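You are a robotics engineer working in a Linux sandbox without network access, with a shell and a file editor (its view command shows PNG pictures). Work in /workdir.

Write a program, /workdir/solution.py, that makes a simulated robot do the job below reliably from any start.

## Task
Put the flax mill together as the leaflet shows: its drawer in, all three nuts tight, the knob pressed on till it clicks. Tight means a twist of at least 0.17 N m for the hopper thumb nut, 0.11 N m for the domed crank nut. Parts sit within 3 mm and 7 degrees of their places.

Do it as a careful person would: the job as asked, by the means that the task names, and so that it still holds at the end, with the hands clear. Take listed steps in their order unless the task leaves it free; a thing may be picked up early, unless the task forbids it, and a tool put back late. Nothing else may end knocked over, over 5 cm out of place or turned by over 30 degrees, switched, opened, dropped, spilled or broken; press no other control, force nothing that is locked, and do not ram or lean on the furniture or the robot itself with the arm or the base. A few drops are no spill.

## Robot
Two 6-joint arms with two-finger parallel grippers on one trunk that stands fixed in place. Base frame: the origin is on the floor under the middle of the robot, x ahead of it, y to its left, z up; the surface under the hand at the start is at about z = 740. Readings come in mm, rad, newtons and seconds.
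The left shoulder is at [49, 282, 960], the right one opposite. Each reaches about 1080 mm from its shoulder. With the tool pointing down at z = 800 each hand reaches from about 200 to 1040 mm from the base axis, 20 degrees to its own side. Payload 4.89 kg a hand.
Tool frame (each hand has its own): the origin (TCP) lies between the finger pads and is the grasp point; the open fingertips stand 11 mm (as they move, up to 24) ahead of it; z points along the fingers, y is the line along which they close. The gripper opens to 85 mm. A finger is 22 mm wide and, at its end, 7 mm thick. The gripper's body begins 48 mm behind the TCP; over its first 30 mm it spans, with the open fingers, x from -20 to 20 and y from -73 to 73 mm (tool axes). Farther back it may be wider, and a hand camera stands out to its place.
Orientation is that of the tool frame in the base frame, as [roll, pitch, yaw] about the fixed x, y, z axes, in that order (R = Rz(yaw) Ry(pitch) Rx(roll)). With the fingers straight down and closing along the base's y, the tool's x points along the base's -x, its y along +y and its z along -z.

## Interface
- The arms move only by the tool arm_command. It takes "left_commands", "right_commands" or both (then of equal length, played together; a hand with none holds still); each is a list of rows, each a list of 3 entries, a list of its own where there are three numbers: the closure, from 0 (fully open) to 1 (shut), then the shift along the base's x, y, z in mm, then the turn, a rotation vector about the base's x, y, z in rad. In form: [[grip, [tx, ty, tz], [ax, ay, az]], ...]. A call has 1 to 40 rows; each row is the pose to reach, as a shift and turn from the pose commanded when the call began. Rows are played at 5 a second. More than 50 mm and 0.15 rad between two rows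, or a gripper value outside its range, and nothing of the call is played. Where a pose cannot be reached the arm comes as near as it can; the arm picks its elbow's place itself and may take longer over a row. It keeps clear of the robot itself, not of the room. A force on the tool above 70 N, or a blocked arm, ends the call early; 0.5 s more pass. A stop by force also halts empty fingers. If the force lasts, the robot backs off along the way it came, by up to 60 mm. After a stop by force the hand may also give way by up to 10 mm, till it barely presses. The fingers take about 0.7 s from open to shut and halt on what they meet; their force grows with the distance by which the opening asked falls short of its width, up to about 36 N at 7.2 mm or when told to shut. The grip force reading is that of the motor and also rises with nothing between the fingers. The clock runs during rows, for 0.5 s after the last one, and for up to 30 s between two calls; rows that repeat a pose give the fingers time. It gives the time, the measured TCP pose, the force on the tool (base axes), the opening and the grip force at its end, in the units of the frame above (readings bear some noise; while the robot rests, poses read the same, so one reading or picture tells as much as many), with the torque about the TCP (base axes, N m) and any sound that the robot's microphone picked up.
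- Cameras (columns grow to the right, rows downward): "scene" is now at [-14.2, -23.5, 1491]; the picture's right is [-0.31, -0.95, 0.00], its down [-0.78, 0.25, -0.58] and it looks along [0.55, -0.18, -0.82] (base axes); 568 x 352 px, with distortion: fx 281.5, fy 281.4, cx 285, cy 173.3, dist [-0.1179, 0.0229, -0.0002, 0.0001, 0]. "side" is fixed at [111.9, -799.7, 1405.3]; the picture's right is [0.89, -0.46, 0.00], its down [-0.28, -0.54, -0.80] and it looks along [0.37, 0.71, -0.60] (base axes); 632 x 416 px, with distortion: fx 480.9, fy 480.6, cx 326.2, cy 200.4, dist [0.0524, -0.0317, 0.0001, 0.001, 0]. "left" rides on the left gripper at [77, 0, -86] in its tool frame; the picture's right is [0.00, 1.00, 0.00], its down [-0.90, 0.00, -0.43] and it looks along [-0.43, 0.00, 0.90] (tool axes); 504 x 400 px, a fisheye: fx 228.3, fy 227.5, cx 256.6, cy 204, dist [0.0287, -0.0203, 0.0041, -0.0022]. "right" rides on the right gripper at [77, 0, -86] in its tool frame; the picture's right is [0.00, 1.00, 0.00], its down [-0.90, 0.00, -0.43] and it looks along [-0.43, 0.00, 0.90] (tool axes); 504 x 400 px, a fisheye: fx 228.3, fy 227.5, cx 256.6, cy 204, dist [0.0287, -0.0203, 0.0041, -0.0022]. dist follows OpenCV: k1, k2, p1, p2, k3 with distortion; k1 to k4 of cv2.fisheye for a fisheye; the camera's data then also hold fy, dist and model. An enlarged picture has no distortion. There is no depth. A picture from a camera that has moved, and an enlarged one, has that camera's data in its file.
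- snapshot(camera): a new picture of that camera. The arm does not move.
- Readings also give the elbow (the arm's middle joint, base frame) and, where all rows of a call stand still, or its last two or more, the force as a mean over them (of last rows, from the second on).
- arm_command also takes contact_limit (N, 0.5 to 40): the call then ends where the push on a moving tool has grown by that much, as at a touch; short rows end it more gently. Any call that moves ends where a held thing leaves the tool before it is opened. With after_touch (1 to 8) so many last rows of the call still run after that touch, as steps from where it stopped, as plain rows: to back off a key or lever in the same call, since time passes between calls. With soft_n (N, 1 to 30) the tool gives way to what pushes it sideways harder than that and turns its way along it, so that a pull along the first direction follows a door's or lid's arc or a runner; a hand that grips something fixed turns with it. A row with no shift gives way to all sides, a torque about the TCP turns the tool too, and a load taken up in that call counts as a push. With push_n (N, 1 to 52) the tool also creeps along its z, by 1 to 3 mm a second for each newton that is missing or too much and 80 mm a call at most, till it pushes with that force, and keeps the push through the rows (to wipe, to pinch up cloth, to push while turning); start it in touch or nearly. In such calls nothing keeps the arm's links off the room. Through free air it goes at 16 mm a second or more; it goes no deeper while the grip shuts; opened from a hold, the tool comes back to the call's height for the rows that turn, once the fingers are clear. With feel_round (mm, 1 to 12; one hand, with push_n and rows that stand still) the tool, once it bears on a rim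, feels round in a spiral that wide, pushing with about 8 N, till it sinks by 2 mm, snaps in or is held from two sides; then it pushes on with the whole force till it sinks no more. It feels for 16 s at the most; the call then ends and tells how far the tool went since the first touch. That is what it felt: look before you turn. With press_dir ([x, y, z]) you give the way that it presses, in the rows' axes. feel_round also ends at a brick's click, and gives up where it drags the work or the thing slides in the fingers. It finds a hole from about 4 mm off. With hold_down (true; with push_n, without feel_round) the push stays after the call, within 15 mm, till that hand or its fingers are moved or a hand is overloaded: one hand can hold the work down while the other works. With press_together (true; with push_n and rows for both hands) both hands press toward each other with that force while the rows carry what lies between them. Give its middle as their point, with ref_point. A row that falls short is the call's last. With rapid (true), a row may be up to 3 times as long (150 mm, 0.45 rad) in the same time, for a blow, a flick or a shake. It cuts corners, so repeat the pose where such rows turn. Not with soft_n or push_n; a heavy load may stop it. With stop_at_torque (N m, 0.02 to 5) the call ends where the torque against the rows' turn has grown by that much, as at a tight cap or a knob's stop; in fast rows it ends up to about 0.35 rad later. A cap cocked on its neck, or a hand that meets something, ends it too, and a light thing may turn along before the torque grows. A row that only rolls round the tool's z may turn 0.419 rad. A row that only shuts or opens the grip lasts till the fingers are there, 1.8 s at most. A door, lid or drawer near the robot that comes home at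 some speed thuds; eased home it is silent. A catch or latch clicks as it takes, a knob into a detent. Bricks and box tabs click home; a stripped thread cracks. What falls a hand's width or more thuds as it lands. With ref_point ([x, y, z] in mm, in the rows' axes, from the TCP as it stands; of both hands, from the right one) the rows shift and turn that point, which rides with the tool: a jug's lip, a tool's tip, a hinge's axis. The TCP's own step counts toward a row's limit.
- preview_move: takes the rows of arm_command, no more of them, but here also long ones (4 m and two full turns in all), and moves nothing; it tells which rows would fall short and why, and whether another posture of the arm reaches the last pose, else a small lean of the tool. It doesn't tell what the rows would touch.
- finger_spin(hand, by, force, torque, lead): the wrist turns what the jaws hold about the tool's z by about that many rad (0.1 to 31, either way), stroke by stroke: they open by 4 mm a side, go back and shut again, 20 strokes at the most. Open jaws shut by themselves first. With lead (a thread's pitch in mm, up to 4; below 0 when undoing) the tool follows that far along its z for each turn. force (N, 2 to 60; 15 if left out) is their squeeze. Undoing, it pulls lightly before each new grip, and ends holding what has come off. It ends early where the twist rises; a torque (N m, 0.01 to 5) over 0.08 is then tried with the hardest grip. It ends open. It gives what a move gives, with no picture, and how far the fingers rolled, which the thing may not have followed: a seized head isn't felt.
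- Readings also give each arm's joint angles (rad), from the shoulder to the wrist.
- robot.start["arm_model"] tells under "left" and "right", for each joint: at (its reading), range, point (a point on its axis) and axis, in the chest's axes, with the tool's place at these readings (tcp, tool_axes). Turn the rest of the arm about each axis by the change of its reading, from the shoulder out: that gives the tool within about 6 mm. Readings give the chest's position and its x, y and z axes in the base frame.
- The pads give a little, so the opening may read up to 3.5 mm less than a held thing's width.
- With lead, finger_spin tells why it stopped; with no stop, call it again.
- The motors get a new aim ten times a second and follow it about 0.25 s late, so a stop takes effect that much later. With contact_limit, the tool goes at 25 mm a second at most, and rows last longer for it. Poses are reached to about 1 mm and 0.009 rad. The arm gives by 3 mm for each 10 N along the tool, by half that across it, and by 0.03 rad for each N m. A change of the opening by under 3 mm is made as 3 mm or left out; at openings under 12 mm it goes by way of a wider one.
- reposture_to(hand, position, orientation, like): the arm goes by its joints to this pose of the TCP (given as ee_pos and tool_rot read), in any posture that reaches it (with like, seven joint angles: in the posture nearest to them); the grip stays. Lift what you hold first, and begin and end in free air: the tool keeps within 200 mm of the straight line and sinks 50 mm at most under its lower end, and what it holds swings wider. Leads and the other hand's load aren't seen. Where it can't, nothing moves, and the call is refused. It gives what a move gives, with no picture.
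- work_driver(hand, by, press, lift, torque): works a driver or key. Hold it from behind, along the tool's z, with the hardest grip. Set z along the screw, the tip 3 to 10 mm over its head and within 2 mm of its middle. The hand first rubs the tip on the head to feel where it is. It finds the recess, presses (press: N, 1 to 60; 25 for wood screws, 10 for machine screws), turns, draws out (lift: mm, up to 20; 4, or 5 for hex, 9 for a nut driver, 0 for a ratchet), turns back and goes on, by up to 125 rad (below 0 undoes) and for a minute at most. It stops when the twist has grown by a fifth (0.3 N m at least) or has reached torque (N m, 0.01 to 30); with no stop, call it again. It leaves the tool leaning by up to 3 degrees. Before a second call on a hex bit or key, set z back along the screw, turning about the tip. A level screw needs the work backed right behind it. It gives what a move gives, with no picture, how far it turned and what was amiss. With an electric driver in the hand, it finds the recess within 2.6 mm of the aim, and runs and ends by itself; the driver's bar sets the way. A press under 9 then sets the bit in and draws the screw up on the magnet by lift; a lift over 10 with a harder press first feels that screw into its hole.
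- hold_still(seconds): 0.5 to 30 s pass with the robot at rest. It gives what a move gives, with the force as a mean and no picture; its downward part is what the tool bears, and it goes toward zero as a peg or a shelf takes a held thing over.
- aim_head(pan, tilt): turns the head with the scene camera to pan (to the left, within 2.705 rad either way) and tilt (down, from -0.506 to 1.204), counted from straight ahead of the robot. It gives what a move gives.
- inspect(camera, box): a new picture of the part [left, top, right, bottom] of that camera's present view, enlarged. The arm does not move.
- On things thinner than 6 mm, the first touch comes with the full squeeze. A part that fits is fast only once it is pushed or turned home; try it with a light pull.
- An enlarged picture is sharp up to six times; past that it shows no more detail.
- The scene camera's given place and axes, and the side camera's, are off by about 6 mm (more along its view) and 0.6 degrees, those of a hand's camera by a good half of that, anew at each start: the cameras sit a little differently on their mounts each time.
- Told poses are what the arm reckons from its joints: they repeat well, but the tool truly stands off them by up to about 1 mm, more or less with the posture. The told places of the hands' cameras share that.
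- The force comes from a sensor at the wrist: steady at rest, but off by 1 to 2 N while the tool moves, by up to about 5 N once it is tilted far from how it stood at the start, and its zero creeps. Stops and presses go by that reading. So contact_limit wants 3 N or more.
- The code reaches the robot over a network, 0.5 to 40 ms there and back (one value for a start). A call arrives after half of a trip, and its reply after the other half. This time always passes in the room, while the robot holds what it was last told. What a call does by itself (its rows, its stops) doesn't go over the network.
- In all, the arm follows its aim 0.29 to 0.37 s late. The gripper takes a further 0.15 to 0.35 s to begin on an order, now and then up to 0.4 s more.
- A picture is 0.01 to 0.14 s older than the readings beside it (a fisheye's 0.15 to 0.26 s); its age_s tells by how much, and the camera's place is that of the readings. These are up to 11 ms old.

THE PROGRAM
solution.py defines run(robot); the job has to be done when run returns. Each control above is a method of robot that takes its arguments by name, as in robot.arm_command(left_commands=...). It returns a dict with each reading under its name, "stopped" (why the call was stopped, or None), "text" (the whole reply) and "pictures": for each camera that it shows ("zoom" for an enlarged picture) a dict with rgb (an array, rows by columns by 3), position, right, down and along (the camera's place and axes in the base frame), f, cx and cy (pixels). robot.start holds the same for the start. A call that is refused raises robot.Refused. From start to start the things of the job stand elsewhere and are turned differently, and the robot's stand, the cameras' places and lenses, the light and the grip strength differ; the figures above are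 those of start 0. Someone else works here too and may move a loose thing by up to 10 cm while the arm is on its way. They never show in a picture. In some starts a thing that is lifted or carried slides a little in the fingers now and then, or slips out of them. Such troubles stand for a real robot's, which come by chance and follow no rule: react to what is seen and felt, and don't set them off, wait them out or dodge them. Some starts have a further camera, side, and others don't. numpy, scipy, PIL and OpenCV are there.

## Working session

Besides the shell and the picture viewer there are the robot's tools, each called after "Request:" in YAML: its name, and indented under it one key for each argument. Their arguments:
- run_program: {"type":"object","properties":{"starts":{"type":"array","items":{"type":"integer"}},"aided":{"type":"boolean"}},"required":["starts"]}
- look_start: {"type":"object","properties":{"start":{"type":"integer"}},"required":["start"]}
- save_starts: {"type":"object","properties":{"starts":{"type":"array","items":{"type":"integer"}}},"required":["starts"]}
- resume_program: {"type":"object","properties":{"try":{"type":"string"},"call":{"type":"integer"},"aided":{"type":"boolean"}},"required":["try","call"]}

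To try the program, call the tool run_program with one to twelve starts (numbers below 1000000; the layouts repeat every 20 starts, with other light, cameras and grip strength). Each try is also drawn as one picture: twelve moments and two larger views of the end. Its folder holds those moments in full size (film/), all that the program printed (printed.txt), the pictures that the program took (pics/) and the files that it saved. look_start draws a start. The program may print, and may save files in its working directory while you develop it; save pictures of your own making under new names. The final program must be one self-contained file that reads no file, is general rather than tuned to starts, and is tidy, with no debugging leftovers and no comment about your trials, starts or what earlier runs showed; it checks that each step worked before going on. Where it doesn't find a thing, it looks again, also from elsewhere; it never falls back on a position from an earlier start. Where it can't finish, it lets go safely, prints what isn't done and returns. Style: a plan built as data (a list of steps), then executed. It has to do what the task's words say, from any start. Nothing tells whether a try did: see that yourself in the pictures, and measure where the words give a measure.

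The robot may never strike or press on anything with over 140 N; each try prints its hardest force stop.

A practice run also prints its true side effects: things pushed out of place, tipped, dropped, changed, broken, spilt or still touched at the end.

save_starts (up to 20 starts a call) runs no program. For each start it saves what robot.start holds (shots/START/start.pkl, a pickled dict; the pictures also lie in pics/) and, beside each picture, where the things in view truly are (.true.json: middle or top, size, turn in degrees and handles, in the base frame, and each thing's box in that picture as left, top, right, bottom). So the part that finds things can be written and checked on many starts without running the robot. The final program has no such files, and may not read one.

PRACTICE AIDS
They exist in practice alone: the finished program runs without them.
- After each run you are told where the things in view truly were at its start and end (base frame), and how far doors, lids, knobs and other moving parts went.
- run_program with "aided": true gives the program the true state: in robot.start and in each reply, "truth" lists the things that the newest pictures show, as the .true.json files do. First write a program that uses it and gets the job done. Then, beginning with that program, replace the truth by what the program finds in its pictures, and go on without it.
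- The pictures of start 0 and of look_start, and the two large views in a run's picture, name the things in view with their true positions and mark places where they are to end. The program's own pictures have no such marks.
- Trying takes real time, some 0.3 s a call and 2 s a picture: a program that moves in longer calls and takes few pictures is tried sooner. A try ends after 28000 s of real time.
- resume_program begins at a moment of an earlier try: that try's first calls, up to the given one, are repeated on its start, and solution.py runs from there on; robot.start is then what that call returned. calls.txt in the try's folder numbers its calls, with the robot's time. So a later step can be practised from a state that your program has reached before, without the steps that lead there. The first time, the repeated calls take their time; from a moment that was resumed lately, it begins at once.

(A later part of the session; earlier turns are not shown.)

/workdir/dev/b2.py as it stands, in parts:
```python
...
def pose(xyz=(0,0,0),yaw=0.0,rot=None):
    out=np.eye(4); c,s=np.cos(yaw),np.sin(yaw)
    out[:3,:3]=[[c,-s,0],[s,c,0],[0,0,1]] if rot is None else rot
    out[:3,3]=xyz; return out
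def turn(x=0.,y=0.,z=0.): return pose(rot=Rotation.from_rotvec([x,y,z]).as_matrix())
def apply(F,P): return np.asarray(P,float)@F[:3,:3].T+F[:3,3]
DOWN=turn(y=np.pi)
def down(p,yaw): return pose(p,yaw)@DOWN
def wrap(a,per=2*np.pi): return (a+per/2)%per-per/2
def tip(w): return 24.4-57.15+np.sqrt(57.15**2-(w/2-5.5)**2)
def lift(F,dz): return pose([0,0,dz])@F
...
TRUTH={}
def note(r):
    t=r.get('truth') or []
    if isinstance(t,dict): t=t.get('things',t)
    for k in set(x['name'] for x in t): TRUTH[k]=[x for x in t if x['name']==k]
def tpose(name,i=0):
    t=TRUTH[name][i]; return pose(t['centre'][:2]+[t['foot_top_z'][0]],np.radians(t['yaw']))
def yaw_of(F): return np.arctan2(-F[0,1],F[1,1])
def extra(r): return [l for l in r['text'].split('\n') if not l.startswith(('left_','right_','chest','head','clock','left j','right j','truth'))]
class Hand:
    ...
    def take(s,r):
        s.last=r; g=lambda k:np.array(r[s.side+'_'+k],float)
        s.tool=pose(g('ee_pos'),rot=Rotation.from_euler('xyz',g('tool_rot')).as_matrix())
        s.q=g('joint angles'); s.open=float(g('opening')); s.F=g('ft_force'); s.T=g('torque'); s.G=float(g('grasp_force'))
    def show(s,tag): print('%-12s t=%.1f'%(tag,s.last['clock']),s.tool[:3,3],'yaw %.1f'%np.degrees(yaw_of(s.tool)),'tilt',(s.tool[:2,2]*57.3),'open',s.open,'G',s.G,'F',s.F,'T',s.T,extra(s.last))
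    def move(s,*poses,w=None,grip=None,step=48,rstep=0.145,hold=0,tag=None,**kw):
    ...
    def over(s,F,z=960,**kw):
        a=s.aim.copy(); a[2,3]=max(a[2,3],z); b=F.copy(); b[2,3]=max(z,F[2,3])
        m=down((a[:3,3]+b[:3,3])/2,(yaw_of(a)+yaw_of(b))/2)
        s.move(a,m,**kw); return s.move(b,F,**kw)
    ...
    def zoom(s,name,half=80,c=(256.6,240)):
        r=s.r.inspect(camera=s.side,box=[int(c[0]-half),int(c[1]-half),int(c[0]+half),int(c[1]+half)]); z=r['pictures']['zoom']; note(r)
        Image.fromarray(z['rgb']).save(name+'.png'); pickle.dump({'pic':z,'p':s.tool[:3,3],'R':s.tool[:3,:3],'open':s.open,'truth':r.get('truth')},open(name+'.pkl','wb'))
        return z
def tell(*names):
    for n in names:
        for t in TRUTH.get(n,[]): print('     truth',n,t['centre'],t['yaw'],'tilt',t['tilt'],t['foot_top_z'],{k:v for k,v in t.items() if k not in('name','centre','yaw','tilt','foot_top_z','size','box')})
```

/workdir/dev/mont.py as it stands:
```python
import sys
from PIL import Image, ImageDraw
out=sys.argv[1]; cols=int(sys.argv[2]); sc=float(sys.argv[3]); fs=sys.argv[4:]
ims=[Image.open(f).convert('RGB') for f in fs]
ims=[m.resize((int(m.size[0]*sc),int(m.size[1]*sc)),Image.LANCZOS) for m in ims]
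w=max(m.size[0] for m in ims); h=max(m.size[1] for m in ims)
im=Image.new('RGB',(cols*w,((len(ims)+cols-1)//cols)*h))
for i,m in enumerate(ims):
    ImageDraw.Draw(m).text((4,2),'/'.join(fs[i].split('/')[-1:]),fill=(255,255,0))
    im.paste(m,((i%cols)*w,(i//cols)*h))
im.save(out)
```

Request:
run_program:
  starts: [3]
  aided: true

```text
start 3: the program ran to its end; ended at 6 s after 62 calls; force stops 0; side effects: none; picture: runs/013_start3/film.png
truly, at the start (base frame, mm): mill body middle [584.0, -66.0, 789.0], turned -98.0 degrees; burr ring middle [377.0, -25.0, 751.0], turned -154.0 degrees; burr spindle middle [679.0, -52.0, 792.0], turned 14.0 degrees; mill hopper middle [616.0, 140.0, 766.0], turned -110.0 degrees; flanged bush middle [504.0, -216.0, 751.0], turned 20.0 degrees; hopper cover middle [388.0, -147.0, 744.0], turned -82.0 degrees; spacer collar middle [513.0, -338.0, 745.0], turned 176.0 degrees; mill crank middle [381.0, -348.0, 752.0], turned 85.0 degrees; meal drawer middle [460.0, 212.0, 761.0], turned -176.0 degrees; hopper thumb nut middle [679.0, -178.0, 747.0], turned 75.0 degrees; hopper thumb nut middle [623.0, -258.0, 747.0], turned 70.0 degrees; domed crank nut middle [545.0, -233.0, 749.0], turned 1.0 degrees; crank knob middle [596.0, -311.0, 756.0], turned 165.0 degrees; leaflet middle [850.0, -72.0, 873.0], turned -87.0 degrees
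truly, at the end (base frame, mm): mill body middle [584.0, -66.0, 789.0], turned -98.0 degrees; burr ring middle [377.0, -25.0, 751.0], turned -154.0 degrees; burr spindle middle [679.0, -52.0, 792.0], turned 14.0 degrees; mill hopper middle [616.0, 140.0, 766.0], turned -110.0 degrees; flanged bush middle [504.0, -216.0, 751.0], turned 20.0 degrees; hopper cover middle [388.0, -147.0, 744.0], turned -82.0 degrees; spacer collar middle [513.0, -338.0, 745.0], turned 176.0 degrees; mill crank middle [381.0, -348.0, 752.0], turned 85.0 degrees; meal drawer middle [460.0, 212.0, 761.0], turned -176.0 degrees; hopper thumb nut middle [679.0, -178.0, 747.0], turned 75.0 degrees; hopper thumb nut middle [623.0, -258.0, 747.0], turned 70.0 degrees; domed crank nut middle [545.0, -233.0, 749.0], turned 1.0 degrees; crank knob middle [596.0, -311.0, 756.0], turned 165.0 degrees
 would fall short: row 1 (row 1: the arm would meet the other arm; short by 11.0 mm and 0.017 rad; another posture of the arm reaches the last pose)
[ 680. -120.] left 50 55 [ 0.81  0.13 -0.57] every row is in reach
[ 680. -120.] right -50 35 [ 0.52 -0.23 -0.82] left hand would fall short: row 1, 2, 9 (row 1: the arm would meet the other arm; short by 35.0 mm and 0.052 rad; another posture of the arm reaches the last pose) | right hand would fall short: row 1, 2 (row 1: the arm would meet the other arm; short by 23.0 mm and 0.052 rad; another posture of the arm reaches the last pose)
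[ 680. -120.] right -50 55 [ 0.75 -0.34 -0.57] left hand would fall short: row 9 (row 9: joint 6 at its end (1 is at the shoulder); short by 2.0 mm and 0.454 rad; another posture of the arm reaches the last pose)
[ 680. -120.] right -25 35 [ 0.57  0.01 -0.82] left hand would fall short: row 9 (row 9: joint 6 at its end (1 is at the shoulder); short by 2.0 mm and 0.454 rad; another posture of the arm reaches the last pose)
[ 680. -120.] right -25 55 [ 0.82  0.01 -0.57] left hand would fall short: row 9 (row 9: joint 6 at its end (1 is at the shoulder); short by 2.0 mm and 0.454 rad; another posture of the arm reaches the last pose)
[ 680. -120.] right 0 35 [ 0.52  0.25 -0.82] left hand would fall short: row 9 (row 9: joint 6 at its end (1 is at the shoulder); short by 2.0 mm and 0.454 rad; another posture of the arm reaches the last pose)
[ 680. -120.] right 0 55 [ 0.74  0.36 -0.57] left hand would fall short: row 9 (row 9: joint 6 at its end (1 is at the shoulder); short by 2.0 mm and 0.454 rad; another posture of the arm reaches the last pose)
[ 680. -120.] right 25 35 [ 0.36  0.44 -0.82] left hand would fall short: row 9 (row 9: joint 6 at its end (1 is at the shoulder); short by 2.0 mm and 0.454 rad; another posture of the arm reaches the last pose)
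[ 680. -120.] right 25 55 [ 0.52  0.63 -0.57] left hand would fall short: row 9 (row 9: joint 6 at its end (1 is at the shoulder); short by 2.0 mm and 0.454 rad; another posture of the arm reaches the last pose)
[ 680. -120.] right 50 35 [ 0.14  0.56 -0.82] left hand would fall short: row 9 (row 9: joint 6 at its end (1 is at the shoulder); short by 2.0 mm and 0.454 rad; another posture of the arm reaches the last pose)
[ 680. -120.] right 50 55 [ 0.2   0.79 -0.57] left hand would fall short: row 9 (row 9: joint 6 at its end (1 is at the shoulder); short by 2.0 mm and 0.454 rad; another posture of the arm reaches the last pose)
```

```bash
cd /workdir; r=runs/013_start3; cat $r/printed.txt | cut -c1-300
```

```text
[330.   0.] left -50 35 [-0.17 -0.55 -0.82] right hand would fall short: row 5, 6 (row 5: joint 6 at its end (1 is at the shoulder); short by 1.0 mm and 0.349 rad; another posture of the arm reaches the last pose)
[330.   0.] left -50 55 [-0.24 -0.78 -0.57] right hand would fall short: row 5, 6 (row 5: joint 6 at its end (1 is at the shoulder); short by 1.0 mm and 0.349 rad; another posture of the arm reaches the last pose)
[330.   0.] left -25 35 [ 0.08 -0.57 -0.82] right hand would fall short: row 5, 6 (row 5: joint 6 at its end (1 is at the shoulder); short by 1.0 mm and 0.349 rad; another posture of the arm reaches the last pose)
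[330.   0.] left -25 55 [ 0.11 -0.81 -0.57] left hand would fall short: row 3, 4, 5, 6, 7, 8, 9 (row 3: the arm would meet the robot's body; short by 41.0 mm and 0.0 rad; another posture of the arm reaches the last pose) | right hand would fall short: row 5, 6 (row 5: joint 6 at its end (1 is at the
[330.   0.] left 0 35 [ 0.31 -0.48 -0.82] right hand would fall short: row 5, 6 (row 5: joint 6 at its end (1 is at the shoulder); short by 1.0 mm and 0.349 rad; another posture of the arm reaches the last pose)
[330.   0.] left 0 55 [ 0.44 -0.69 -0.57] left hand would fall short: row 1, 2, 3, 4, 5, 6, 7, 8, 9 (row 1: the arm would meet the robot's body; short by 46.0 mm and 0.209 rad; another posture of the arm reaches the last pose) | right hand would fall short: row 5, 6 (row 5: joint 6 at its end (1 is 
[330.   0.] left 25 35 [ 0.49 -0.31 -0.82] right hand would fall short: row 5, 6 (row 5: joint 6 at its end (1 is at the shoulder); short by 1.0 mm and 0.349 rad; another posture of the arm reaches the last pose)
[330.   0.] left 25 55 [ 0.69 -0.44 -0.57] right hand would fall short: row 5, 6 (row 5: joint 6 at its end (1 is at the shoulder); short by 1.0 mm and 0.349 rad; another posture of the arm reaches the last pose)
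[330.   0.] left 50 35 [ 0.57 -0.07 -0.82] right hand would fall short: row 5, 6 (row 5: joint 6 at its end (1 is at the shoulder); short by 1.0 mm and 0.349 rad; another posture of the arm reaches the last pose)
[330.   0.] left 50 55 [ 0.81 -0.1  -0.57] right hand would fall short: row 5, 6 (row 5: joint 6 at its end (1 is at the shoulder); short by 1.0 mm and 0.349 rad; another posture of the arm reaches the last pose)
[330.   0.] right -50 35 [ 0.57  0.07 -0.82] left hand would fall short: row 9 (row 9: joint 6 at its end (1 is at the shoulder); short by 1.0 mm and 0.349 rad; another posture of the arm reaches the last pose)
[330.   0.] right -50 55 [ 0.81  0.1  -0.57] left hand would fall short: row 9 (row 9: joint 6 at its end (1 is at the shoulder); short by 1.0 mm and 0.349 rad; another posture of the arm reaches the last pose)
[330.   0.] right -25 35 [ 0.49  0.31 -0.82] left hand would fall short: row 9 (row 9: joint 6 at its end (1 is at the shoulder); short by 1.0 mm and 0.349 rad; another posture of the arm reaches the last pose)
[330.   0.] right -25 55 [ 0.69  0.44 -0.57] left hand would fall short: row 9 (row 9: joint 6 at its end (1 is at the shoulder); short by 1.0 mm and 0.349 rad; another posture of the arm reaches the last pose)
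[330.   0.] right 0 35 [ 0.31  0.48 -0.82] left hand would fall short: row 9 (row 9: joint 6 at its end (1 is at the shoulder); short by 1.0 mm and 0.349 rad; another posture of the arm reaches the last pose)
[330.   0.] right 0 55 [ 0.44  0.69 -0.57] left hand would fall short: row 9 (row 9: joint 6 at its end (1 is at the shoulder); short by 1.0 mm and 0.349 rad; another posture of the arm reaches the last pose) | right hand would fall short: row 1, 2, 3, 4, 5, 6, 7, 8, 9 (row 1: the arm would meet the
[330.   0.] right 25 35 [ 0.08  0.57 -0.82] left hand would fall short: row 9 (row 9: joint 6 at its end (1 is at the shoulder); short by 1.0 mm and 0.349 rad; another posture of the arm reaches the last pose)
[330.   0.] right 25 55 [ 0.11  0.81 -0.57] left hand would fall short: row 9 (row 9: joint 6 at its end (1 is at the shoulder); short by 1.0 mm and 0.349 rad; another posture of the arm reaches the last pose) | right hand would fall short: row 2, 3, 4, 5, 6, 7, 8, 9 (row 2: the arm would meet the r
[330.   0.] right 50 35 [-0.17  0.55 -0.82] left hand would fall short: row 9 (row 9: joint 6 at its end (1 is at the shoulder); short by 1.0 mm and 0.349 rad; another posture of the arm reaches the last pose)
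[330.   0.] right 50 55 [-0.24  0.78 -0.57] left hand would fall short: row 9 (row 9: joint 6 at its end (1 is at the shoulder); short by 1.0 mm and 0.349 rad; another posture of the arm reaches the last pose)
[500. -60.] left -50 35 [-0.07 -0.57 -0.82] right hand would fall short: row 5, 6 (row 5: joint 6 at its end (1 is at the shoulder); short by 1.0 mm and 0.384 rad; another posture of the arm reaches the last pose)
[500. -60.] left -50 55 [-0.11 -0.81 -0.57] right hand would fall short: row 5, 6 (row 5: joint 6 at its end (1 is at the shoulder); short by 1.0 mm and 0.384 rad; another posture of the arm reaches the last pose)
[500. -60.] left -25 35 [ 0.17 -0.55 -0.82] right hand would fall short: row 5, 6 (row 5: joint 6 at its end (1 is at the shoulder); short by 1.0 mm and 0.384 rad; another posture of the arm reaches the last pose)
[500. -60.] left -25 55 [ 0.25 -0.78 -0.57] right hand would fall short: row 5, 6 (row 5: joint 6 at its end (1 is at the shoulder); short by 1.0 mm and 0.384 rad; another posture of the arm reaches the last pose)
[500. -60.] left 0 35 [ 0.39 -0.42 -0.82] right hand would fall short: row 5, 6 (row 5: joint 6 at its end (1 is at the shoulder); short by 1.0 mm and 0.384 rad; another posture of the arm reaches the last pose)
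[500. -60.] left 0 55 [ 0.55 -0.6  -0.57] right hand would fall short: row 5, 6 (row 5: joint 6 at its end (1 is at the shoulder); short by 1.0 mm and 0.384 rad; another posture of the arm reaches the last pose)
[500. -60.] left 25 35 [ 0.53 -0.22 -0.82] right hand would fall short: row 5, 6 (row 5: joint 6 at its end (1 is at the shoulder); short by 1.0 mm and 0.384 rad; another posture of the arm reaches the last pose)
[500. -60.] left 25 55 [ 0.76 -0.31 -0.57] right hand would fall short: row 5, 6 (row 5: joint 6 at its end (1 is at the shoulder); short by 1.0 mm and 0.384 rad; another posture of the arm reaches the last pose)
[500. -60.] left 50 35 [ 0.57  0.03 -0.82] right hand would fall short: row 5, 6 (row 5: joint 6 at its end (1 is at the shoulder); short by 1.0 mm and 0.384 rad; another posture of the arm reaches the last pose)
[500. -60.] left 50 55 [ 0.82  0.04 -0.57] right hand would fall short: row 5, 6 (row 5: joint 6 at its end (1 is at the shoulder); short by 1.0 mm and 0.384 rad; another posture of the arm reaches the last pose)
[500. -60.] right -50 35 [ 0.56 -0.11 -0.82] left hand would fall short: row 9 (row 9: joint 6 at its end (1 is at the shoulder); short by 1.0 mm and 0.419 rad; another posture of the arm reaches the last pose)
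[500. -60.] right -50 55 [ 0.8  -0.15 -0.57] left hand would fall short: row 9 (row 9: joint 6 at its end (1 is at the shoulder); short by 1.0 mm and 0.419 rad; another posture of the arm reaches the last pose)
[500. -60.] right -25 35 [ 0.56  0.14 -0.82] left hand would fall short: row 9 (row 9: joint 6 at its end (1 is at the shoulder); short by 1.0 mm and 0.419 rad; another posture of the arm reaches the last pose)
[500. -60.] right -25 55 [ 0.79  0.2  -0.57] left hand would fall short: row 9 (row 9: joint 6 at its end (1 is at the shoulder); short by 1.0 mm and 0.419 rad; another posture of the arm reaches the last pose)
[500. -60.] right 0 35 [ 0.44  0.36 -0.82] left hand would fall short: row 9 (row 9: joint 6 at its end (1 is at the shoulder); short by 1.0 mm and 0.419 rad; another posture of the arm reaches the last pose)
[500. -60.] right 0 55 [ 0.63  0.52 -0.57] left hand would fall short: row 9 (row 9: joint 6 at its end (1 is at the shoulder); short by 1.0 mm and 0.419 rad; another posture of the arm reaches the last pose)
[500. -60.] right 25 35 [ 0.25  0.52 -0.82] left hand would fall short: row 9 (row 9: joint 6 at its end (1 is at the shoulder); short by 1.0 mm and 0.419 rad; another posture of the arm reaches the last pose)
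[500. -60.] right 25 55 [ 0.36  0.74 -0.57] left hand would fall short: row 9 (row 9: joint 6 at its end (1 is at the shoulder); short by 1.0 mm and 0.419 rad; another posture of the arm reaches the last pose)
[500. -60.] right 50 35 [ 0.01  0.57 -0.82] left hand would fall short: row 9 (row 9: joint 6 at its end (1 is at the shoulder); short by 1.0 mm and 0.419 rad; another posture of the arm reaches the last pose)
[500. -60.] right 50 55 [ 0.01  0.82 -0.57] left hand would fall short: row 9 (row 9: joint 6 at its end (1 is at the shoulder); short by 1.0 mm and 0.419 rad; another posture of the arm reaches the last pose)
[ 680. -120.] left -50 35 [-0.01 -0.57 -0.82] every row is in reach
[ 680. -120.] left -50 55 [-0.02 -0.82 -0.57] every row is in reach
[ 680. -120.] left -25 35 [ 0.23 -0.52 -0.82] every row is in reach
[ 680. -120.] left -25 55 [ 0.33 -0.75 -0.57] every row is in reach
[ 680. -120.] left 0 35 [ 0.43 -0.38 -0.82] every row is in reach
[ 680. -120.] left 0 55 [ 0.62 -0.54 -0.57] every row is in reach
[ 680. -120.] left 25 35 [ 0.55 -0.16 -0.82] every row is in reach
[ 680. -120.] left 25 55 [ 0.79 -0.23 -0.57] every row is in reach
[ 680. -120.] left 50 35 [ 0.57  0.09 -0.82] left hand would fall short: row 1 (row 1: the arm would meet the other arm; short by 31.0 mm and 0.035 rad; another posture of the arm reaches the last pose) | right hand would fall short: row 1 (row 1: the arm would meet the other arm; short by 11.0 mm a
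[ 680. -120.] left 50 55 [ 0.81  0.13 -0.57] every row is in reach
[ 680. -120.] right -50 35 [ 0.52 -0.23 -0.82] left hand would fall short: row 1, 2, 9 (row 1: the arm would meet the other arm; short by 35.0 mm and 0.052 rad; another posture of the arm reaches the last pose) | right hand would fall short: row 1, 2 (row 1: the arm would meet the other arm; short b
[ 680. -120.] right -50 55 [ 0.75 -0.34 -0.57] left hand would fall short: row 9 (row 9: joint 6 at its end (1 is at the shoulder); short by 2.0 mm and 0.454 rad; another posture of the arm reaches the last pose)
[ 680. -120.] right -25 35 [ 0.57  0.01 -0.82] left hand would fall short: row 9 (row 9: joint 6 at its end (1 is at the shoulder); short by 2.0 mm and 0.454 rad; another posture of the arm reaches the last pose)
[ 680. -120.] right -25 55 [ 0.82  0.01 -0.57] left hand would fall short: row 9 (row 9: joint 6 at its end (1 is at the shoulder); short by 2.0 mm and 0.454 rad; another posture of the arm reaches the last pose)
[ 680. -120.] right 0 35 [ 0.52  0.25 -0.82] left hand would fall short: row 9 (row 9: joint 6 at its end (1 is at the shoulder); short by 2.0 mm and 0.454 rad; another posture of the arm reaches the last pose)
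[ 680. -120.] right 0 55 [ 0.74  0.36 -0.57] left hand would fall short: row 9 (row 9: joint 6 at its end (1 is at the shoulder); short by 2.0 mm and 0.454 rad; another posture of the arm reaches the last pose)
[ 680. -120.] right 25 35 [ 0.36  0.44 -0.82] left hand would fall short: row 9 (row 9: joint 6 at its end (1 is at the shoulder); short by 2.0 mm and 0.454 rad; another posture of the arm reaches the last pose)
[ 680. -120.] right 25 55 [ 0.52  0.63 -0.57] left hand would fall short: row 9 (row 9: joint 6 at its end (1 is at the shoulder); short by 2.0 mm and 0.454 rad; another posture of the arm reaches the last pose)
[ 680. -120.] right 50 35 [ 0.14  0.56 -0.82] left hand would fall short: row 9 (row 9: joint 6 at its end (1 is at the shoulder); short by 2.0 mm and 0.454 rad; another posture of the arm reaches the last pose)
[ 680. -120.] right 50 55 [ 0.2   0.79 -0.57] left hand would fall short: row 9 (row 9: joint 6 at its end (1 is at the shoulder); short by 2.0 mm and 0.454 rad; another posture of the arm reaches the last pose)
```

```bash
cd /workdir; cat > dev/e12.py <<'EOF'
def run(robot):
    note(robot.start); L,R=Hand(robot,'left'),Hand(robot,'right'); H=R
    p=H.tool[:3,3].copy(); b=[597,-67]
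    shut,opn=1-15/85,1-31/85
    H.grip=shut
    H.move(H.aim@turn(z=1.1)); H.move(H.aim@turn(z=1.15),tag='turn'); H.zoom('t',90); tell('mill crank')
    phi=np.radians(TRUTH['mill crank'][0]['yaw']); t=np.radians(40)
    F=pose([*b,740+146],phi+np.pi)@pose([-66,0,0])@DOWN@turn(y=-t)@pose([0,0,-23])
    L.move(F@pose([0,0,-70]),w=30); L.zoom('l0',70); L.move(F,contact_limit=5,tag='fork'); L.zoom('l1',90)
    pitch=1.0; a=5.0; n=12
    for call in range(12):
        rows=[[opn,[0,0,0],[0,0,0]]]; z=0
        y=yaw_of(H.aim); back=2.6-y
        m=int(np.ceil(back/0.41))
        for i in range(1,m+1): rows.append([opn,[0,0,0],[0,0,back*i/m]])
        rows.append([shut,[0,0,z],[0,0,back]])
        for i in range(1,n+1): z-=pitch*a/n/6.283; rows.append([shut,[0,0,z],[0,0,back-a*i/n]])
        t0=time.time(); r=robot.arm_command(right_commands=rows,stop_at_torque=0.07); H.take(r); L.take(r); H.aim=H.tool.copy(); H.show('call %d %.0fs'%(call,time.time()-t0)); print('   LF',L.F)
        if call%3==2 or r['stopped']: L.zoom('s%d'%call,90); tell('domed crank nut','mill crank')
        if r['stopped']: break
    for i in range(10):
        H.move(H.aim@turn(z=0.06)); L.take(H.last); print('yaw %.1f'%np.degrees(yaw_of(H.tool)),H.T[2],L.F,H.last['stopped'])
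        if H.T[2]>0.19: break
    L.zoom('end',90); tell('domed crank nut','mill crank')
EOF
cat dev/b2.py dev/e12.py > solution.py
```

```text
(no output)
```

Request:
resume_program:
  try: "011_start3"
  call: 141
  aided: true

```text
start 3: the program ran to its end; ended at 275 s after 29 calls; force stops 0; side effects: mill crank is still touched; mill top is still touched; picture: runs/014_start3/film.png
truly, at the start (base frame, mm): mill body middle [584.0, -66.0, 789.0], turned -98.0 degrees; burr ring middle [377.0, -25.0, 751.0], turned -154.0 degrees; burr spindle middle [679.0, -52.0, 792.0], turned 14.0 degrees; mill hopper middle [616.0, 140.0, 766.0], turned -110.0 degrees; flanged bush middle [504.0, -216.0, 751.0], turned 20.0 degrees; hopper cover middle [388.0, -147.0, 744.0], turned -82.0 degrees; spacer collar middle [513.0, -338.0, 745.0], turned 176.0 degrees; mill crank middle [381.0, -348.0, 752.0], turned 85.0 degrees; meal drawer middle [460.0, 212.0, 761.0], turned -176.0 degrees; hopper thumb nut middle [679.0, -178.0, 747.0], turned 75.0 degrees; hopper thumb nut middle [623.0, -258.0, 747.0], turned 70.0 degrees; domed crank nut middle [545.0, -233.0, 749.0], turned 1.0 degrees; crank knob middle [596.0, -311.0, 756.0], turned 165.0 degrees; leaflet middle [850.0, -72.0, 873.0], turned -87.0 degrees
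truly, at the end (base frame, mm): mill body middle [597.0, -67.0, 789.0], turned -97.0 degrees; burr spindle middle [596.0, -67.0, 860.0], turned -143.0 degrees; mill hopper middle [597.0, -67.0, 846.0], turned -97.0 degrees; flanged bush middle [597.0, -67.0, 871.0], turned -46.0 degrees; hopper cover middle [597.0, -67.0, 876.0], turned -97.0 degrees; spacer collar middle [596.0, -67.0, 887.0], turned 176.0 degrees; mill crank middle [568.0, -43.0, 904.0], turned 140.0 degrees; meal drawer middle [578.0, -64.0, 773.0], turned -97.0 degrees; hopper thumb nut middle [679.0, -178.0, 747.0], turned 75.0 degrees; hopper thumb nut middle [623.0, -258.0, 747.0], turned 70.0 degrees; domed crank nut middle [596.0, -67.0, 911.0], turned 156.0 degrees; crank knob middle [596.0, -311.0, 756.0], turned 165.0 degrees; leaflet middle [850.0, -72.0, 873.0], turned -87.0 degrees
0.03 0.  ] []
     truth mill crank [566.0, -46.0, 900.0] 145.0 tilt 12 [878.0, 922.0] {}
fork         t=204.2 [531.  -20.4 903.3] yaw -35.0 tilt [ 30.25 -21.01] open 29.7 G 0.1 F [3.  3.3 2.1] T [-0.3   0.49 -0.38] []
call 0 23s   t=211.8 [596.9 -67.  934.5] yaw -137.7 tilt [1.04 0.05] open 24.1 G 36.5 F [-0.6 -0.1 -0.5] T [-0.05 -0.06  0.02] []
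   LF [3.4 3.7 2. ]
call 1 19s   t=219.1 [596.9 -66.9 933.7] yaw -137.3 tilt [ 0.79 -0.1 ] open 23.4 G 44.7 F [ 0.2 -0.3  0.1] T [0.03 0.01 0.02] []
   LF [3.4 3.7 1.9]
call 2 21s   t=226.6 [597.1 -66.9 932.7] yaw -137.5 tilt [ 0.91 -0.23] open 24.1 G 43.8 F [ 0.4 -0.1 -0.3] T [-0.07 -0.04  0.02] []
   LF [3.1 3.9 1.7]
     truth domed crank nut [597.0, -67.0, 915.0] 32.0 tilt 0 [906.0, 923.0] {}
     truth mill crank [568.0, -44.0, 901.0] 140.0 tilt 11 [880.0, 921.0] {}
call 3 29s   t=235.1 [597.1 -66.9 931.5] yaw -137.8 tilt [ 0.87 -0.11] open 23.4 G 43.9 F [-0.3 -0.3 -0.1] T [ 0.02 -0.11  0.03] []
   LF [3.3 3.7 1.8]
call 4 22s   t=242.6 [597.  -66.9 931.2] yaw -137.5 tilt [0.72 0.15] open 23.4 G 37.0 F [ 0.  -0.4 -0.6] T [ 0.02 -0.03  0.01] []
   LF [3.1 4.  1.9]
call 5 22s   t=250.5 [596.7 -67.2 930.6] yaw -137.4 tilt [ 0.83 -0.06] open 23.4 G 43.9 F [ 0.   0.2 -0.4] T [-0.05 -0.02  0.02] []
   LF [3.4 3.9 1.8]
     truth domed crank nut [597.0, -67.0, 912.0] -100.0 tilt 0 [903.0, 921.0] {}
     truth mill crank [568.0, -44.0, 903.0] 140.0 tilt 5 [886.0, 920.0] {}
call 6 23s   t=258.8 [597.2 -66.9 929.2] yaw -137.5 tilt [ 0.83 -0.06] open 23.4 G 43.8 F [-0.3 -0.2  0.1] T [-0.06 -0.08  0.01] []
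   LF [3.3 3.5 1.9]
call 7 17s   t=265.5 [596.9 -67.1 929.1] yaw -24.8 tilt [-0.31  0.56] open 24.1 G 36.8 F [-0.7 -0.4  0.1] T [-0.04 -0.07  0.08] ['stopped in row 24 (right hand): the torque grew by the amount asked; the commanded pose is now the measured one']
   LF [3.2 3.3 1.2]
     truth domed crank nut [596.0, -67.0, 911.0] 177.0 tilt 1 [902.0, 920.0] {}
     truth mill crank [567.0, -44.0, 903.0] 142.0 tilt 3 [888.0, 919.0] {}
yaw -21.4 0.0 [2.7 3.3 1.3] None
yaw -25.1 -0.01 [2.8 3.1 1.3] None
yaw -28.4 0.0 [3.2 3.3 1.3] None
yaw -31.8 -0.01 [3.  3.3 1.1] None
yaw -35.3 0.0 [3.  3.2 1.2] None
yaw -38.8 0.01 [3.2 3.3 1.2] None
yaw -41.9 0.07 [3.5 3.6 1.4] None
yaw -45.4 0.12 [4.  4.4 1.5] None
yaw -49.1 0.07 [3.7 4.2 1.2] None
yaw -52.0 0.11 [3.9 4.6 1.5] None
     truth domed crank nut [596.0, -67.0, 911.0] 156.0 tilt 1 [902.0, 920.0] {}
     truth mill crank [568.0, -43.0, 904.0] 140.0 tilt 2 [890.0, 918.0] {}
```

```bash
cd /workdir; r=runs/014_start3; head -12 $r/printed.txt | cut -c1-160; cat $r/calls.txt | tail -3; python3 dev/mont.py pics/m1.png 4 0.8 $r/l0.png $r/l1.png $r/s*[0-9].png $r/end.png
```

```text
turn         t=198.0 [596.2 -67.4 935.2] yaw -129.0 tilt [0.9  0.15] open 23.4 G 44.6 F [-0.1 -0.6 -0.5] T [0.   0.03 0.  ] []
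     truth mill crank [566.0, -46.0, 900.0] 145.0 tilt 12 [878.0, 922.0] {}
fork         t=204.2 [531.  -20.4 903.3] yaw -35.0 tilt [ 30.25 -21.01] open 29.7 G 0.1 F [3.  3.3 2.1] T [-0.3   0.49 -0.38] []
call 0 23s   t=211.8 [596.9 -67.  934.5] yaw -137.7 tilt [1.04 0.05] open 24.1 G 36.5 F [-0.6 -0.1 -0.5] T [-0.05 -0.06  0.02] []
   LF [3.4 3.7 2. ]
call 1 19s   t=219.1 [596.9 -66.9 933.7] yaw -137.3 tilt [ 0.79 -0.1 ] open 23.4 G 44.7 F [ 0.2 -0.3  0.1] T [0.03 0.01 0.02] []
   LF [3.4 3.7 1.9]
call 2 21s   t=226.6 [597.1 -66.9 932.7] yaw -137.5 tilt [ 0.91 -0.23] open 24.1 G 43.8 F [ 0.4 -0.1 -0.3] T [-0.07 -0.04  0.02] []
   LF [3.1 3.9 1.7]
     truth domed crank nut [597.0, -67.0, 915.0] 32.0 tilt 0 [906.0, 923.0] {}
     truth mill crank [568.0, -44.0, 901.0] 140.0 tilt 11 [880.0, 921.0] {}
call 3 29s   t=235.1 [597.1 -66.9 931.5] yaw -137.8 tilt [ 0.87 -0.11] open 23.4 G 43.9 F [-0.3 -0.3 -0.1] T [ 0.02 -0.11  0.03] []
168 273.8 s arm_command
169 274.6 s arm_command
170 274.7 s inspect
```

View /workdir/pics/m1.png

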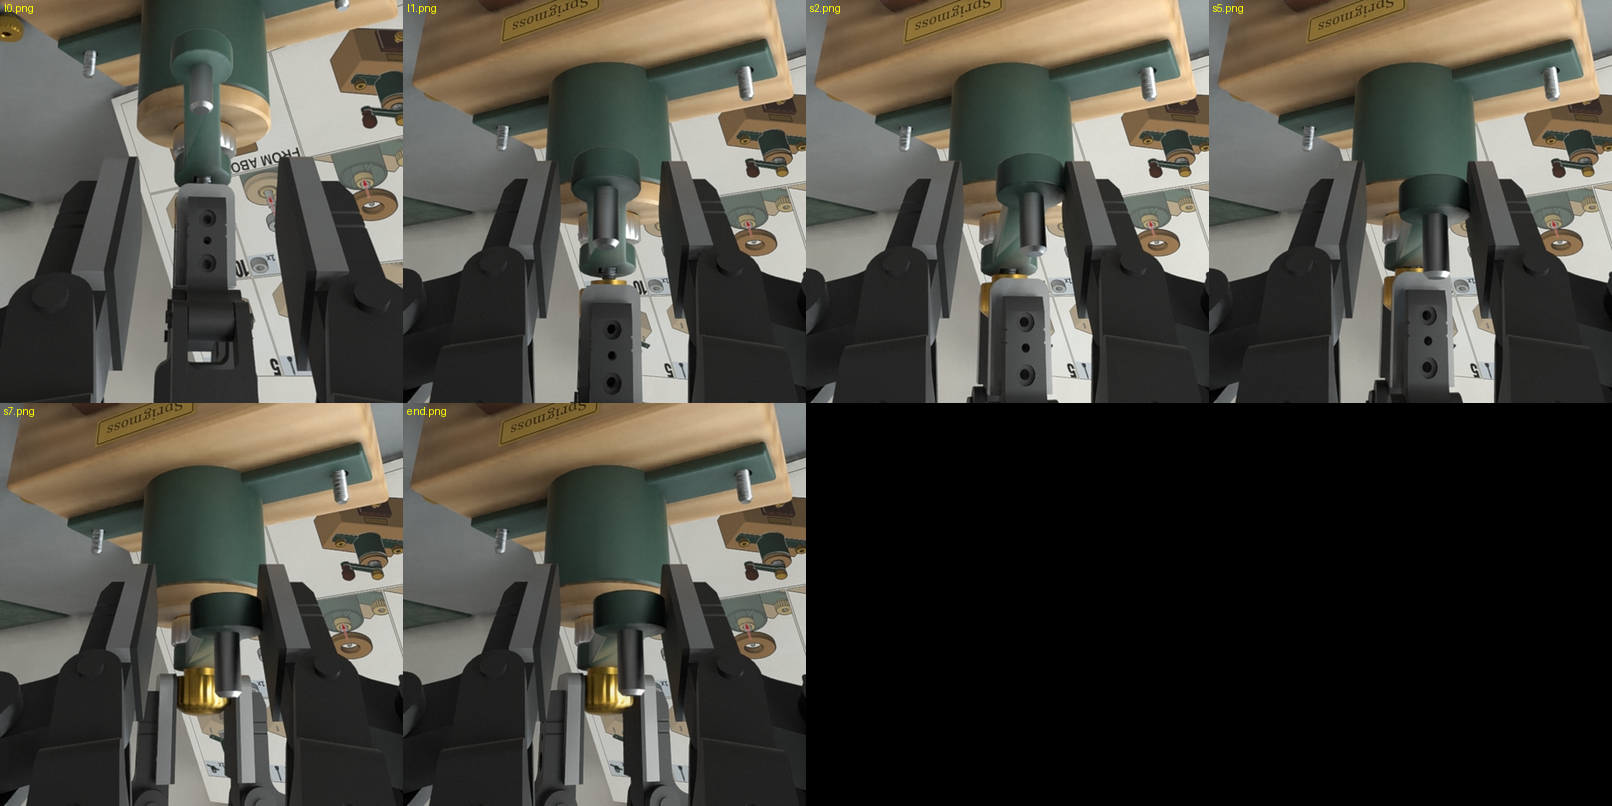

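```bash
cd /workdir; cat > dev/e13.py <<'EOF'
def run(robot):
    note(robot.start); L,R=Hand(robot,'left'),Hand(robot,'right'); H=R
    b=[597,-67]
    for i in range(10):
        H.move(H.aim@turn(z=0.05)); L.take(H.last); print('yaw %.1f'%np.degrees(yaw_of(H.tool)),H.T[2],L.F,H.last['stopped'])
        if H.T[2]>0.21: break
    L.zoom('end',90); tell('domed crank nut','mill crank')
    L.move(L.aim@pose([0,0,-70])); L.move(down([400,350,1050],0))
    d=wrap(np.radians(-97-TRUTH['mill crank'][0]['yaw']))
    H.move(H.aim@turn(z=-d),tag='swung'); H.move(w=36); H.move(lift(H.aim,50)); H.zoom('swung',90); tell('domed crank nut','mill crank')
    note(robot.snapshot(camera='side'))
    D=tpose('crank knob'); g=down(apply(D,[0,0,14+tip(28)]),0)
    H.over(lift(g,30),w=44,z=980); H.move(g,contact_limit=8,tag='at knob'); H.move(grip=1,tag='grip'); H.zoom('knob_grip',70); tell('crank knob')
    off=H.tool[2,3]-740
    a=np.radians(TRUTH['mill crank'][0]['yaw'])
    G=down([b[0]+72*np.cos(a),b[1]+72*np.sin(a),740+161+off],0)
    H.over(lift(G,40),z=1000); H.move(lift(G,20),tag='hover'); print('   aim',G[:3,3]); H.zoom('knob_hover',70); tell('crank knob','mill crank')
    H.move(lift(G,-4),contact_limit=5,tag='down'); H.zoom('knob_down',70); tell('crank knob','mill crank')
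    for i in range(14):
        H.move(lift(H.aim,-1.2),tag='press')
        if H.F[2]>33: break
    H.zoom('knob_pressed',70); tell('crank knob','mill crank','burr spindle')
    H.move(w=44); H.move(lift(H.aim,50)); H.zoom('knob_after',70); tell('crank knob','mill crank','burr spindle')
EOF
cat dev/b2.py dev/e13.py > solution.py
```

```text
(no output)
```

Request:
resume_program:
  try: "014_start3"
  call: 169
  aided: true

```text
start 3: the program ran to its end; ended at 317 s after 39 calls; force stops 0; side effects: none; picture: runs/015_start3/film.png
truly, at the start (base frame, mm): mill body middle [584.0, -66.0, 789.0], turned -98.0 degrees; burr ring middle [377.0, -25.0, 751.0], turned -154.0 degrees; burr spindle middle [679.0, -52.0, 792.0], turned 14.0 degrees; mill hopper middle [616.0, 140.0, 766.0], turned -110.0 degrees; flanged bush middle [504.0, -216.0, 751.0], turned 20.0 degrees; hopper cover middle [388.0, -147.0, 744.0], turned -82.0 degrees; spacer collar middle [513.0, -338.0, 745.0], turned 176.0 degrees; mill crank middle [381.0, -348.0, 752.0], turned 85.0 degrees; meal drawer middle [460.0, 212.0, 761.0], turned -176.0 degrees; hopper thumb nut middle [679.0, -178.0, 747.0], turned 75.0 degrees; hopper thumb nut middle [623.0, -258.0, 747.0], turned 70.0 degrees; domed crank nut middle [545.0, -233.0, 749.0], turned 1.0 degrees; crank knob middle [596.0, -311.0, 756.0], turned 165.0 degrees; leaflet middle [850.0, -72.0, 873.0], turned -87.0 degrees
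truly, at the end (base frame, mm): mill body middle [597.0, -67.0, 789.0], turned -97.0 degrees; burr spindle middle [596.0, -68.0, 861.0], turned -33.0 degrees; mill hopper middle [597.0, -67.0, 846.0], turned -97.0 degrees; hopper cover middle [597.0, -67.0, 876.0], turned -97.0 degrees; spacer collar middle [596.0, -68.0, 888.0], turned 174.0 degrees; mill crank middle [575.0, -100.0, 901.0], turned -123.0 degrees; meal drawer middle [578.0, -64.0, 773.0], turned -97.0 degrees; hopper thumb nut middle [679.0, -178.0, 747.0], turned 75.0 degrees; hopper thumb nut middle [623.0, -258.0, 747.0], turned 70.0 degrees; domed crank nut middle [595.0, -69.0, 912.0], turned -95.0 degrees; crank knob middle [554.0, -131.0, 910.0], turned 161.0 degrees; leaflet middle [850.0, -72.0, 873.0], turned -87.0 degrees
long as the tool got"]
     truth crank knob [562.0, -130.0, 925.0] 165.0 tilt 0 [908.0, 941.0] {}
     truth mill crank [579.0, -100.0, 902.0] -119.0 tilt 8 [883.0, 920.0] {}
press        t=301.8 [ 562.2 -129.9  945.8] yaw -0.5 tilt [-0.29 -0.32] open 27.6 G 44.6 F [-1.5 -3.3  2.3] T [-0.1   0.03 -0.01] []
press        t=302.7 [ 561.8 -129.9  945.3] yaw -0.5 tilt [-0.29 -0.38] open 27.6 G 45.4 F [-1.8 -3.5  2.8] T [-0.13  0.03 -0.01] []
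press        t=303.6 [ 562.5 -130.5  944.2] yaw -0.5 tilt [-0.41 -0.49] open 27.6 G 44.8 F [-1.9 -4.5  4.3] T [-0.13  0.07  0.  ] []
press        t=304.5 [ 561.9 -130.6  943.5] yaw -0.5 tilt [-0.29 -0.43] open 27.6 G 44.7 F [-2.2 -4.4  5.7] T [-0.15  0.03  0.  ] []
press        t=305.4 [ 561.8 -130.8  943. ] yaw -0.5 tilt [-0.29 -0.43] open 27.6 G 44.8 F [-2.1 -4.2  6.1] T [-0.16  0.05  0.  ] []
press        t=306.2 [ 561.8 -130.4  942.5] yaw -0.5 tilt [-0.29 -0.6 ] open 27.6 G 44.8 F [-2.7 -5.9  8. ] T [-0.22  0.12  0.  ] []
press        t=307.1 [ 562.8 -131.   941.8] yaw -0.5 tilt [-0.29 -0.49] open 27.6 G 44.3 F [-2.3 -5.2  9.7] T [-0.22  0.17  0.  ] []
press        t=308.0 [ 562.9 -130.8  941.3] yaw -0.5 tilt [-0.29 -0.6 ] open 27.6 G 44.3 F [-2.5 -6.  10.3] T [-0.29  0.19  0.  ] []
press        t=308.9 [ 562.9 -131.2  940.5] yaw -0.5 tilt [-0.18 -0.49] open 27.6 G 45.0 F [-2.2 -4.9 12. ] T [-0.25  0.16 -0.01] []
press        t=309.8 [ 562.3 -130.7  939.9] yaw -0.5 tilt [-0.18 -0.61] open 27.6 G 44.5 F [-2.7 -5.9 12.7] T [-0.26  0.11  0.  ] []
press        t=310.7 [ 562.5 -131.   939.2] yaw -0.5 tilt [-0.12 -0.49] open 27.6 G 45.4 F [-1.8 -4.9 14.3] T [-0.21  0.17  0.  ] []
press        t=311.6 [ 562.6 -130.7  937.5] yaw -0.5 tilt [-0.12 -0.49] open 27.6 G 45.0 F [-1.7 -4.8 13.1] T [-0.16  0.1   0.02] []
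press        t=312.5 [ 562.1 -130.9  935.1] yaw -0.4 tilt [-0.23 -0.2 ] open 27.6 G 44.4 F [-3.  -4.4 10. ] T [-0.08  0.05  0.06] []
press        t=313.4 [ 561.9 -130.8  934.5] yaw -0.4 tilt [-0.12 -0.2 ] open 27.6 G 44.9 F [-2.9 -4.6 12.4] T [-0.09  0.08  0.05] []
     truth crank knob [560.0, -131.0, 915.0] 166.0 tilt 19 [893.0, 936.0] {}
     truth mill crank [575.0, -100.0, 899.0] -123.0 tilt 12 [877.0, 921.0] {}
     truth burr spindle [597.0, -68.0, 862.0] -34.0 tilt 2 [810.0, 915.0] {}
     truth crank knob [554.0, -131.0, 910.0] 161.0 tilt 8 [891.0, 929.0] {}
     truth mill crank [575.0, -100.0, 901.0] -123.0 tilt 8 [882.0, 920.0] {}
     truth burr spindle [596.0, -68.0, 861.0] -33.0 tilt 2 [809.0, 914.0] {}
```

```bash
cd /workdir; r=runs/015_start3; head -24 $r/printed.txt | cut -c1-160; cat $r/calls.txt | tail -3; python3 dev/mont.py pics/m1.png 4 0.8 $r/end.png $r/swung.png $r/knob_{grip,hover,down,pressed,after}.png
```

```text
yaw -55.2 0.18 [4.8 5.  1.6] None
yaw -57.8 0.25 [5.1 5.8 1.6] None
     truth domed crank nut [596.0, -66.0, 911.0] 152.0 tilt 1 [902.0, 920.0] {}
     truth mill crank [568.0, -43.0, 904.0] 139.0 tilt 2 [890.0, 918.0] {}
swung        t=284.4 [596.9 -67.1 928.8] yaw 65.8 tilt [-0.2  -0.22] open 23.4 G 43.8 F [-0.1 -0.3 -1. ] T [-0.03 -0.04 -0.02] []
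     truth domed crank nut [597.0, -68.0, 911.0] -83.0 tilt 0 [902.0, 920.0] {}
     truth mill crank [579.0, -100.0, 904.0] -119.0 tilt 3 [889.0, 918.0] {}
at knob      t=292.9 [ 596.5 -310.3  778.2] yaw -0.5 tilt [-0.29 -0.09] open 44.4 G 0.0 F [-0.4 -0.7  0. ] T [ 0.12 -0.1   0.01] []
grip         t=294.4 [ 596.4 -310.3  778.1] yaw -0.5 tilt [-0.29 -0.09] open 27.6 G 44.8 F [-0.4 -0.6 -0.6] T [ 0.1  -0.09  0.01] []
     truth crank knob [596.0, -310.0, 756.0] 165.0 tilt 0 [740.0, 773.0] {}
hover        t=298.9 [ 562.2 -129.5  959.6] yaw -0.5 tilt [-0.29 -0.09] open 27.6 G 44.5 F [ 0.3 -0.5 -0.4] T [0.08 0.01 0.  ] []
   aim [ 562.09 -129.97  939.1 ]
     truth crank knob [562.0, -129.0, 938.0] 165.0 tilt 0 [921.0, 954.0] {}
     truth mill crank [579.0, -100.0, 904.0] -119.0 tilt 3 [889.0, 918.0] {}
down         t=300.7 [ 562.1 -130.2  946.4] yaw -0.5 tilt [-0.29 -0.2 ] open 27.6 G 44.8 F [-0.6 -1.5  0.6] T [-0.05 -0.01 -0.01] ["stopped in row 1 (right hand
     truth crank knob [562.0, -130.0, 925.0] 165.0 tilt 0 [908.0, 941.0] {}
     truth mill crank [579.0, -100.0, 902.0] -119.0 tilt 8 [883.0, 920.0] {}
press        t=301.8 [ 562.2 -129.9  945.8] yaw -0.5 tilt [-0.29 -0.32] open 27.6 G 44.6 F [-1.5 -3.3  2.3] T [-0.1   0.03 -0.01] []
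press        t=302.7 [ 561.8 -129.9  945.3] yaw -0.5 tilt [-0.29 -0.38] open 27.6 G 45.4 F [-1.8 -3.5  2.8] T [-0.13  0.03 -0.01] []
press        t=303.6 [ 562.5 -130.5  944.2] yaw -0.5 tilt [-0.41 -0.49] open 27.6 G 44.8 F [-1.9 -4.5  4.3] T [-0.13  0.07  0.  ] []
press        t=304.5 [ 561.9 -130.6  943.5] yaw -0.5 tilt [-0.29 -0.43] open 27.6 G 44.7 F [-2.2 -4.4  5.7] T [-0.15  0.03  0.  ] []
press        t=305.4 [ 561.8 -130.8  943. ] yaw -0.5 tilt [-0.29 -0.43] open 27.6 G 44.8 F [-2.1 -4.2  6.1] T [-0.16  0.05  0.  ] []
press        t=306.2 [ 561.8 -130.4  942.5] yaw -0.5 tilt [-0.29 -0.6 ] open 27.6 G 44.8 F [-2.7 -5.9  8. ] T [-0.22  0.12  0.  ] []
press        t=307.1 [ 562.8 -131.   941.8] yaw -0.5 tilt [-0.29 -0.49] open 27.6 G 44.3 F [-2.3 -5.2  9.7] T [-0.22  0.17  0.  ] []
206 316.2 s arm_command
207 317.3 s arm_command
208 317.3 s inspect
```

View /workdir/pics/m1.png

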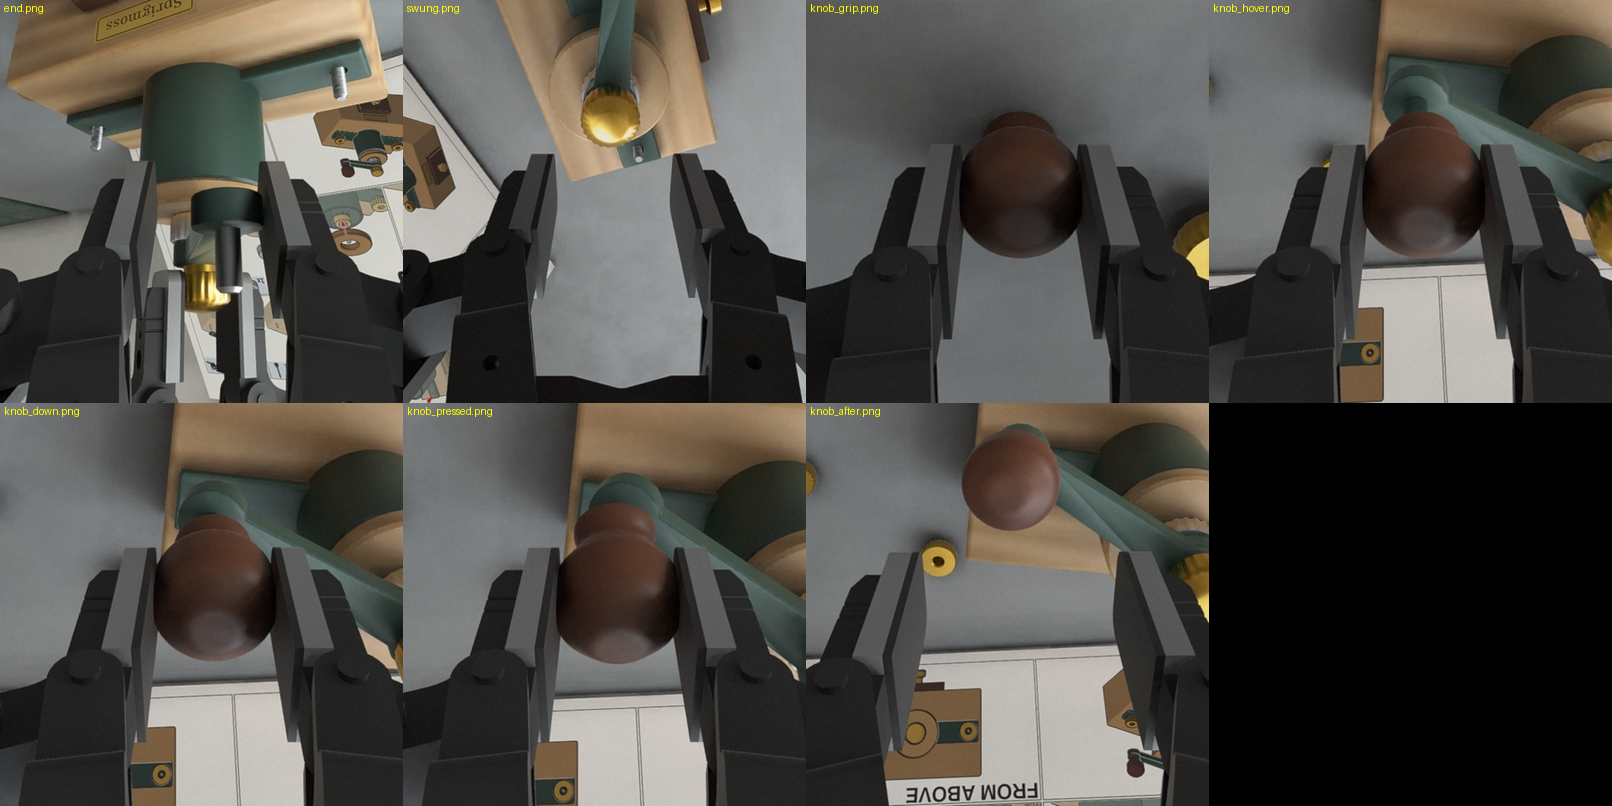

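```bash
cd /workdir; cat > dev/e14.py <<'EOF'
def short(*names):
    print('      ',' | '.join('%s %s y%.0f t%d z%s'%(n.split()[-1],t['centre'],t['yaw'],t['tilt'],t['foot_top_z']) for n in names for t in TRUTH.get(n,[])))
def run(robot):
    L,R=Hand(robot,'left'),Hand(robot,'right'); H=R
    H.zoom('a',70); K=TRUTH['crank knob'][0]['centre']; short('crank knob','mill crank','burr spindle')
    G=down([K[0]-1,K[1]-2,K[2]+16.5+24],np.radians(-33))
    H.move(lift(G,15),grip=1,hold=2); H.move(lift(G,-10),contact_limit=3,tag='touch')
    for i in range(16):
        H.move(lift(H.aim,-1.2)); print(H.tool[:3,3],H.F,extra(H.last))
        if H.F[2]>30 or extra(H.last): break
    H.zoom('b',70); short('crank knob','mill crank','burr spindle')
    H.move(lift(H.aim,40),tag='up'); H.move(w=44); H.zoom('c',70); short('crank knob','mill crank','burr spindle')
    K=TRUTH['crank knob'][0]['centre']
    G=down([K[0],K[1],K[2]-2+24],np.radians(-33))
    H.move(G); H.move(grip=1,tag='grip')
    for i in range(8):
        H.move(lift(H.aim,2)); print(H.tool[:3,3],H.F,extra(H.last))
        if H.F[2]<-5: break
    H.zoom('d',70); short('crank knob','mill crank','burr spindle')
    H.move(w=44); H.move(lift(H.aim,40)); H.zoom('e',70); short('crank knob','mill crank','burr spindle')
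EOF
cat dev/b2.py dev/e14.py > solution.py
```

```text
(no output)
```

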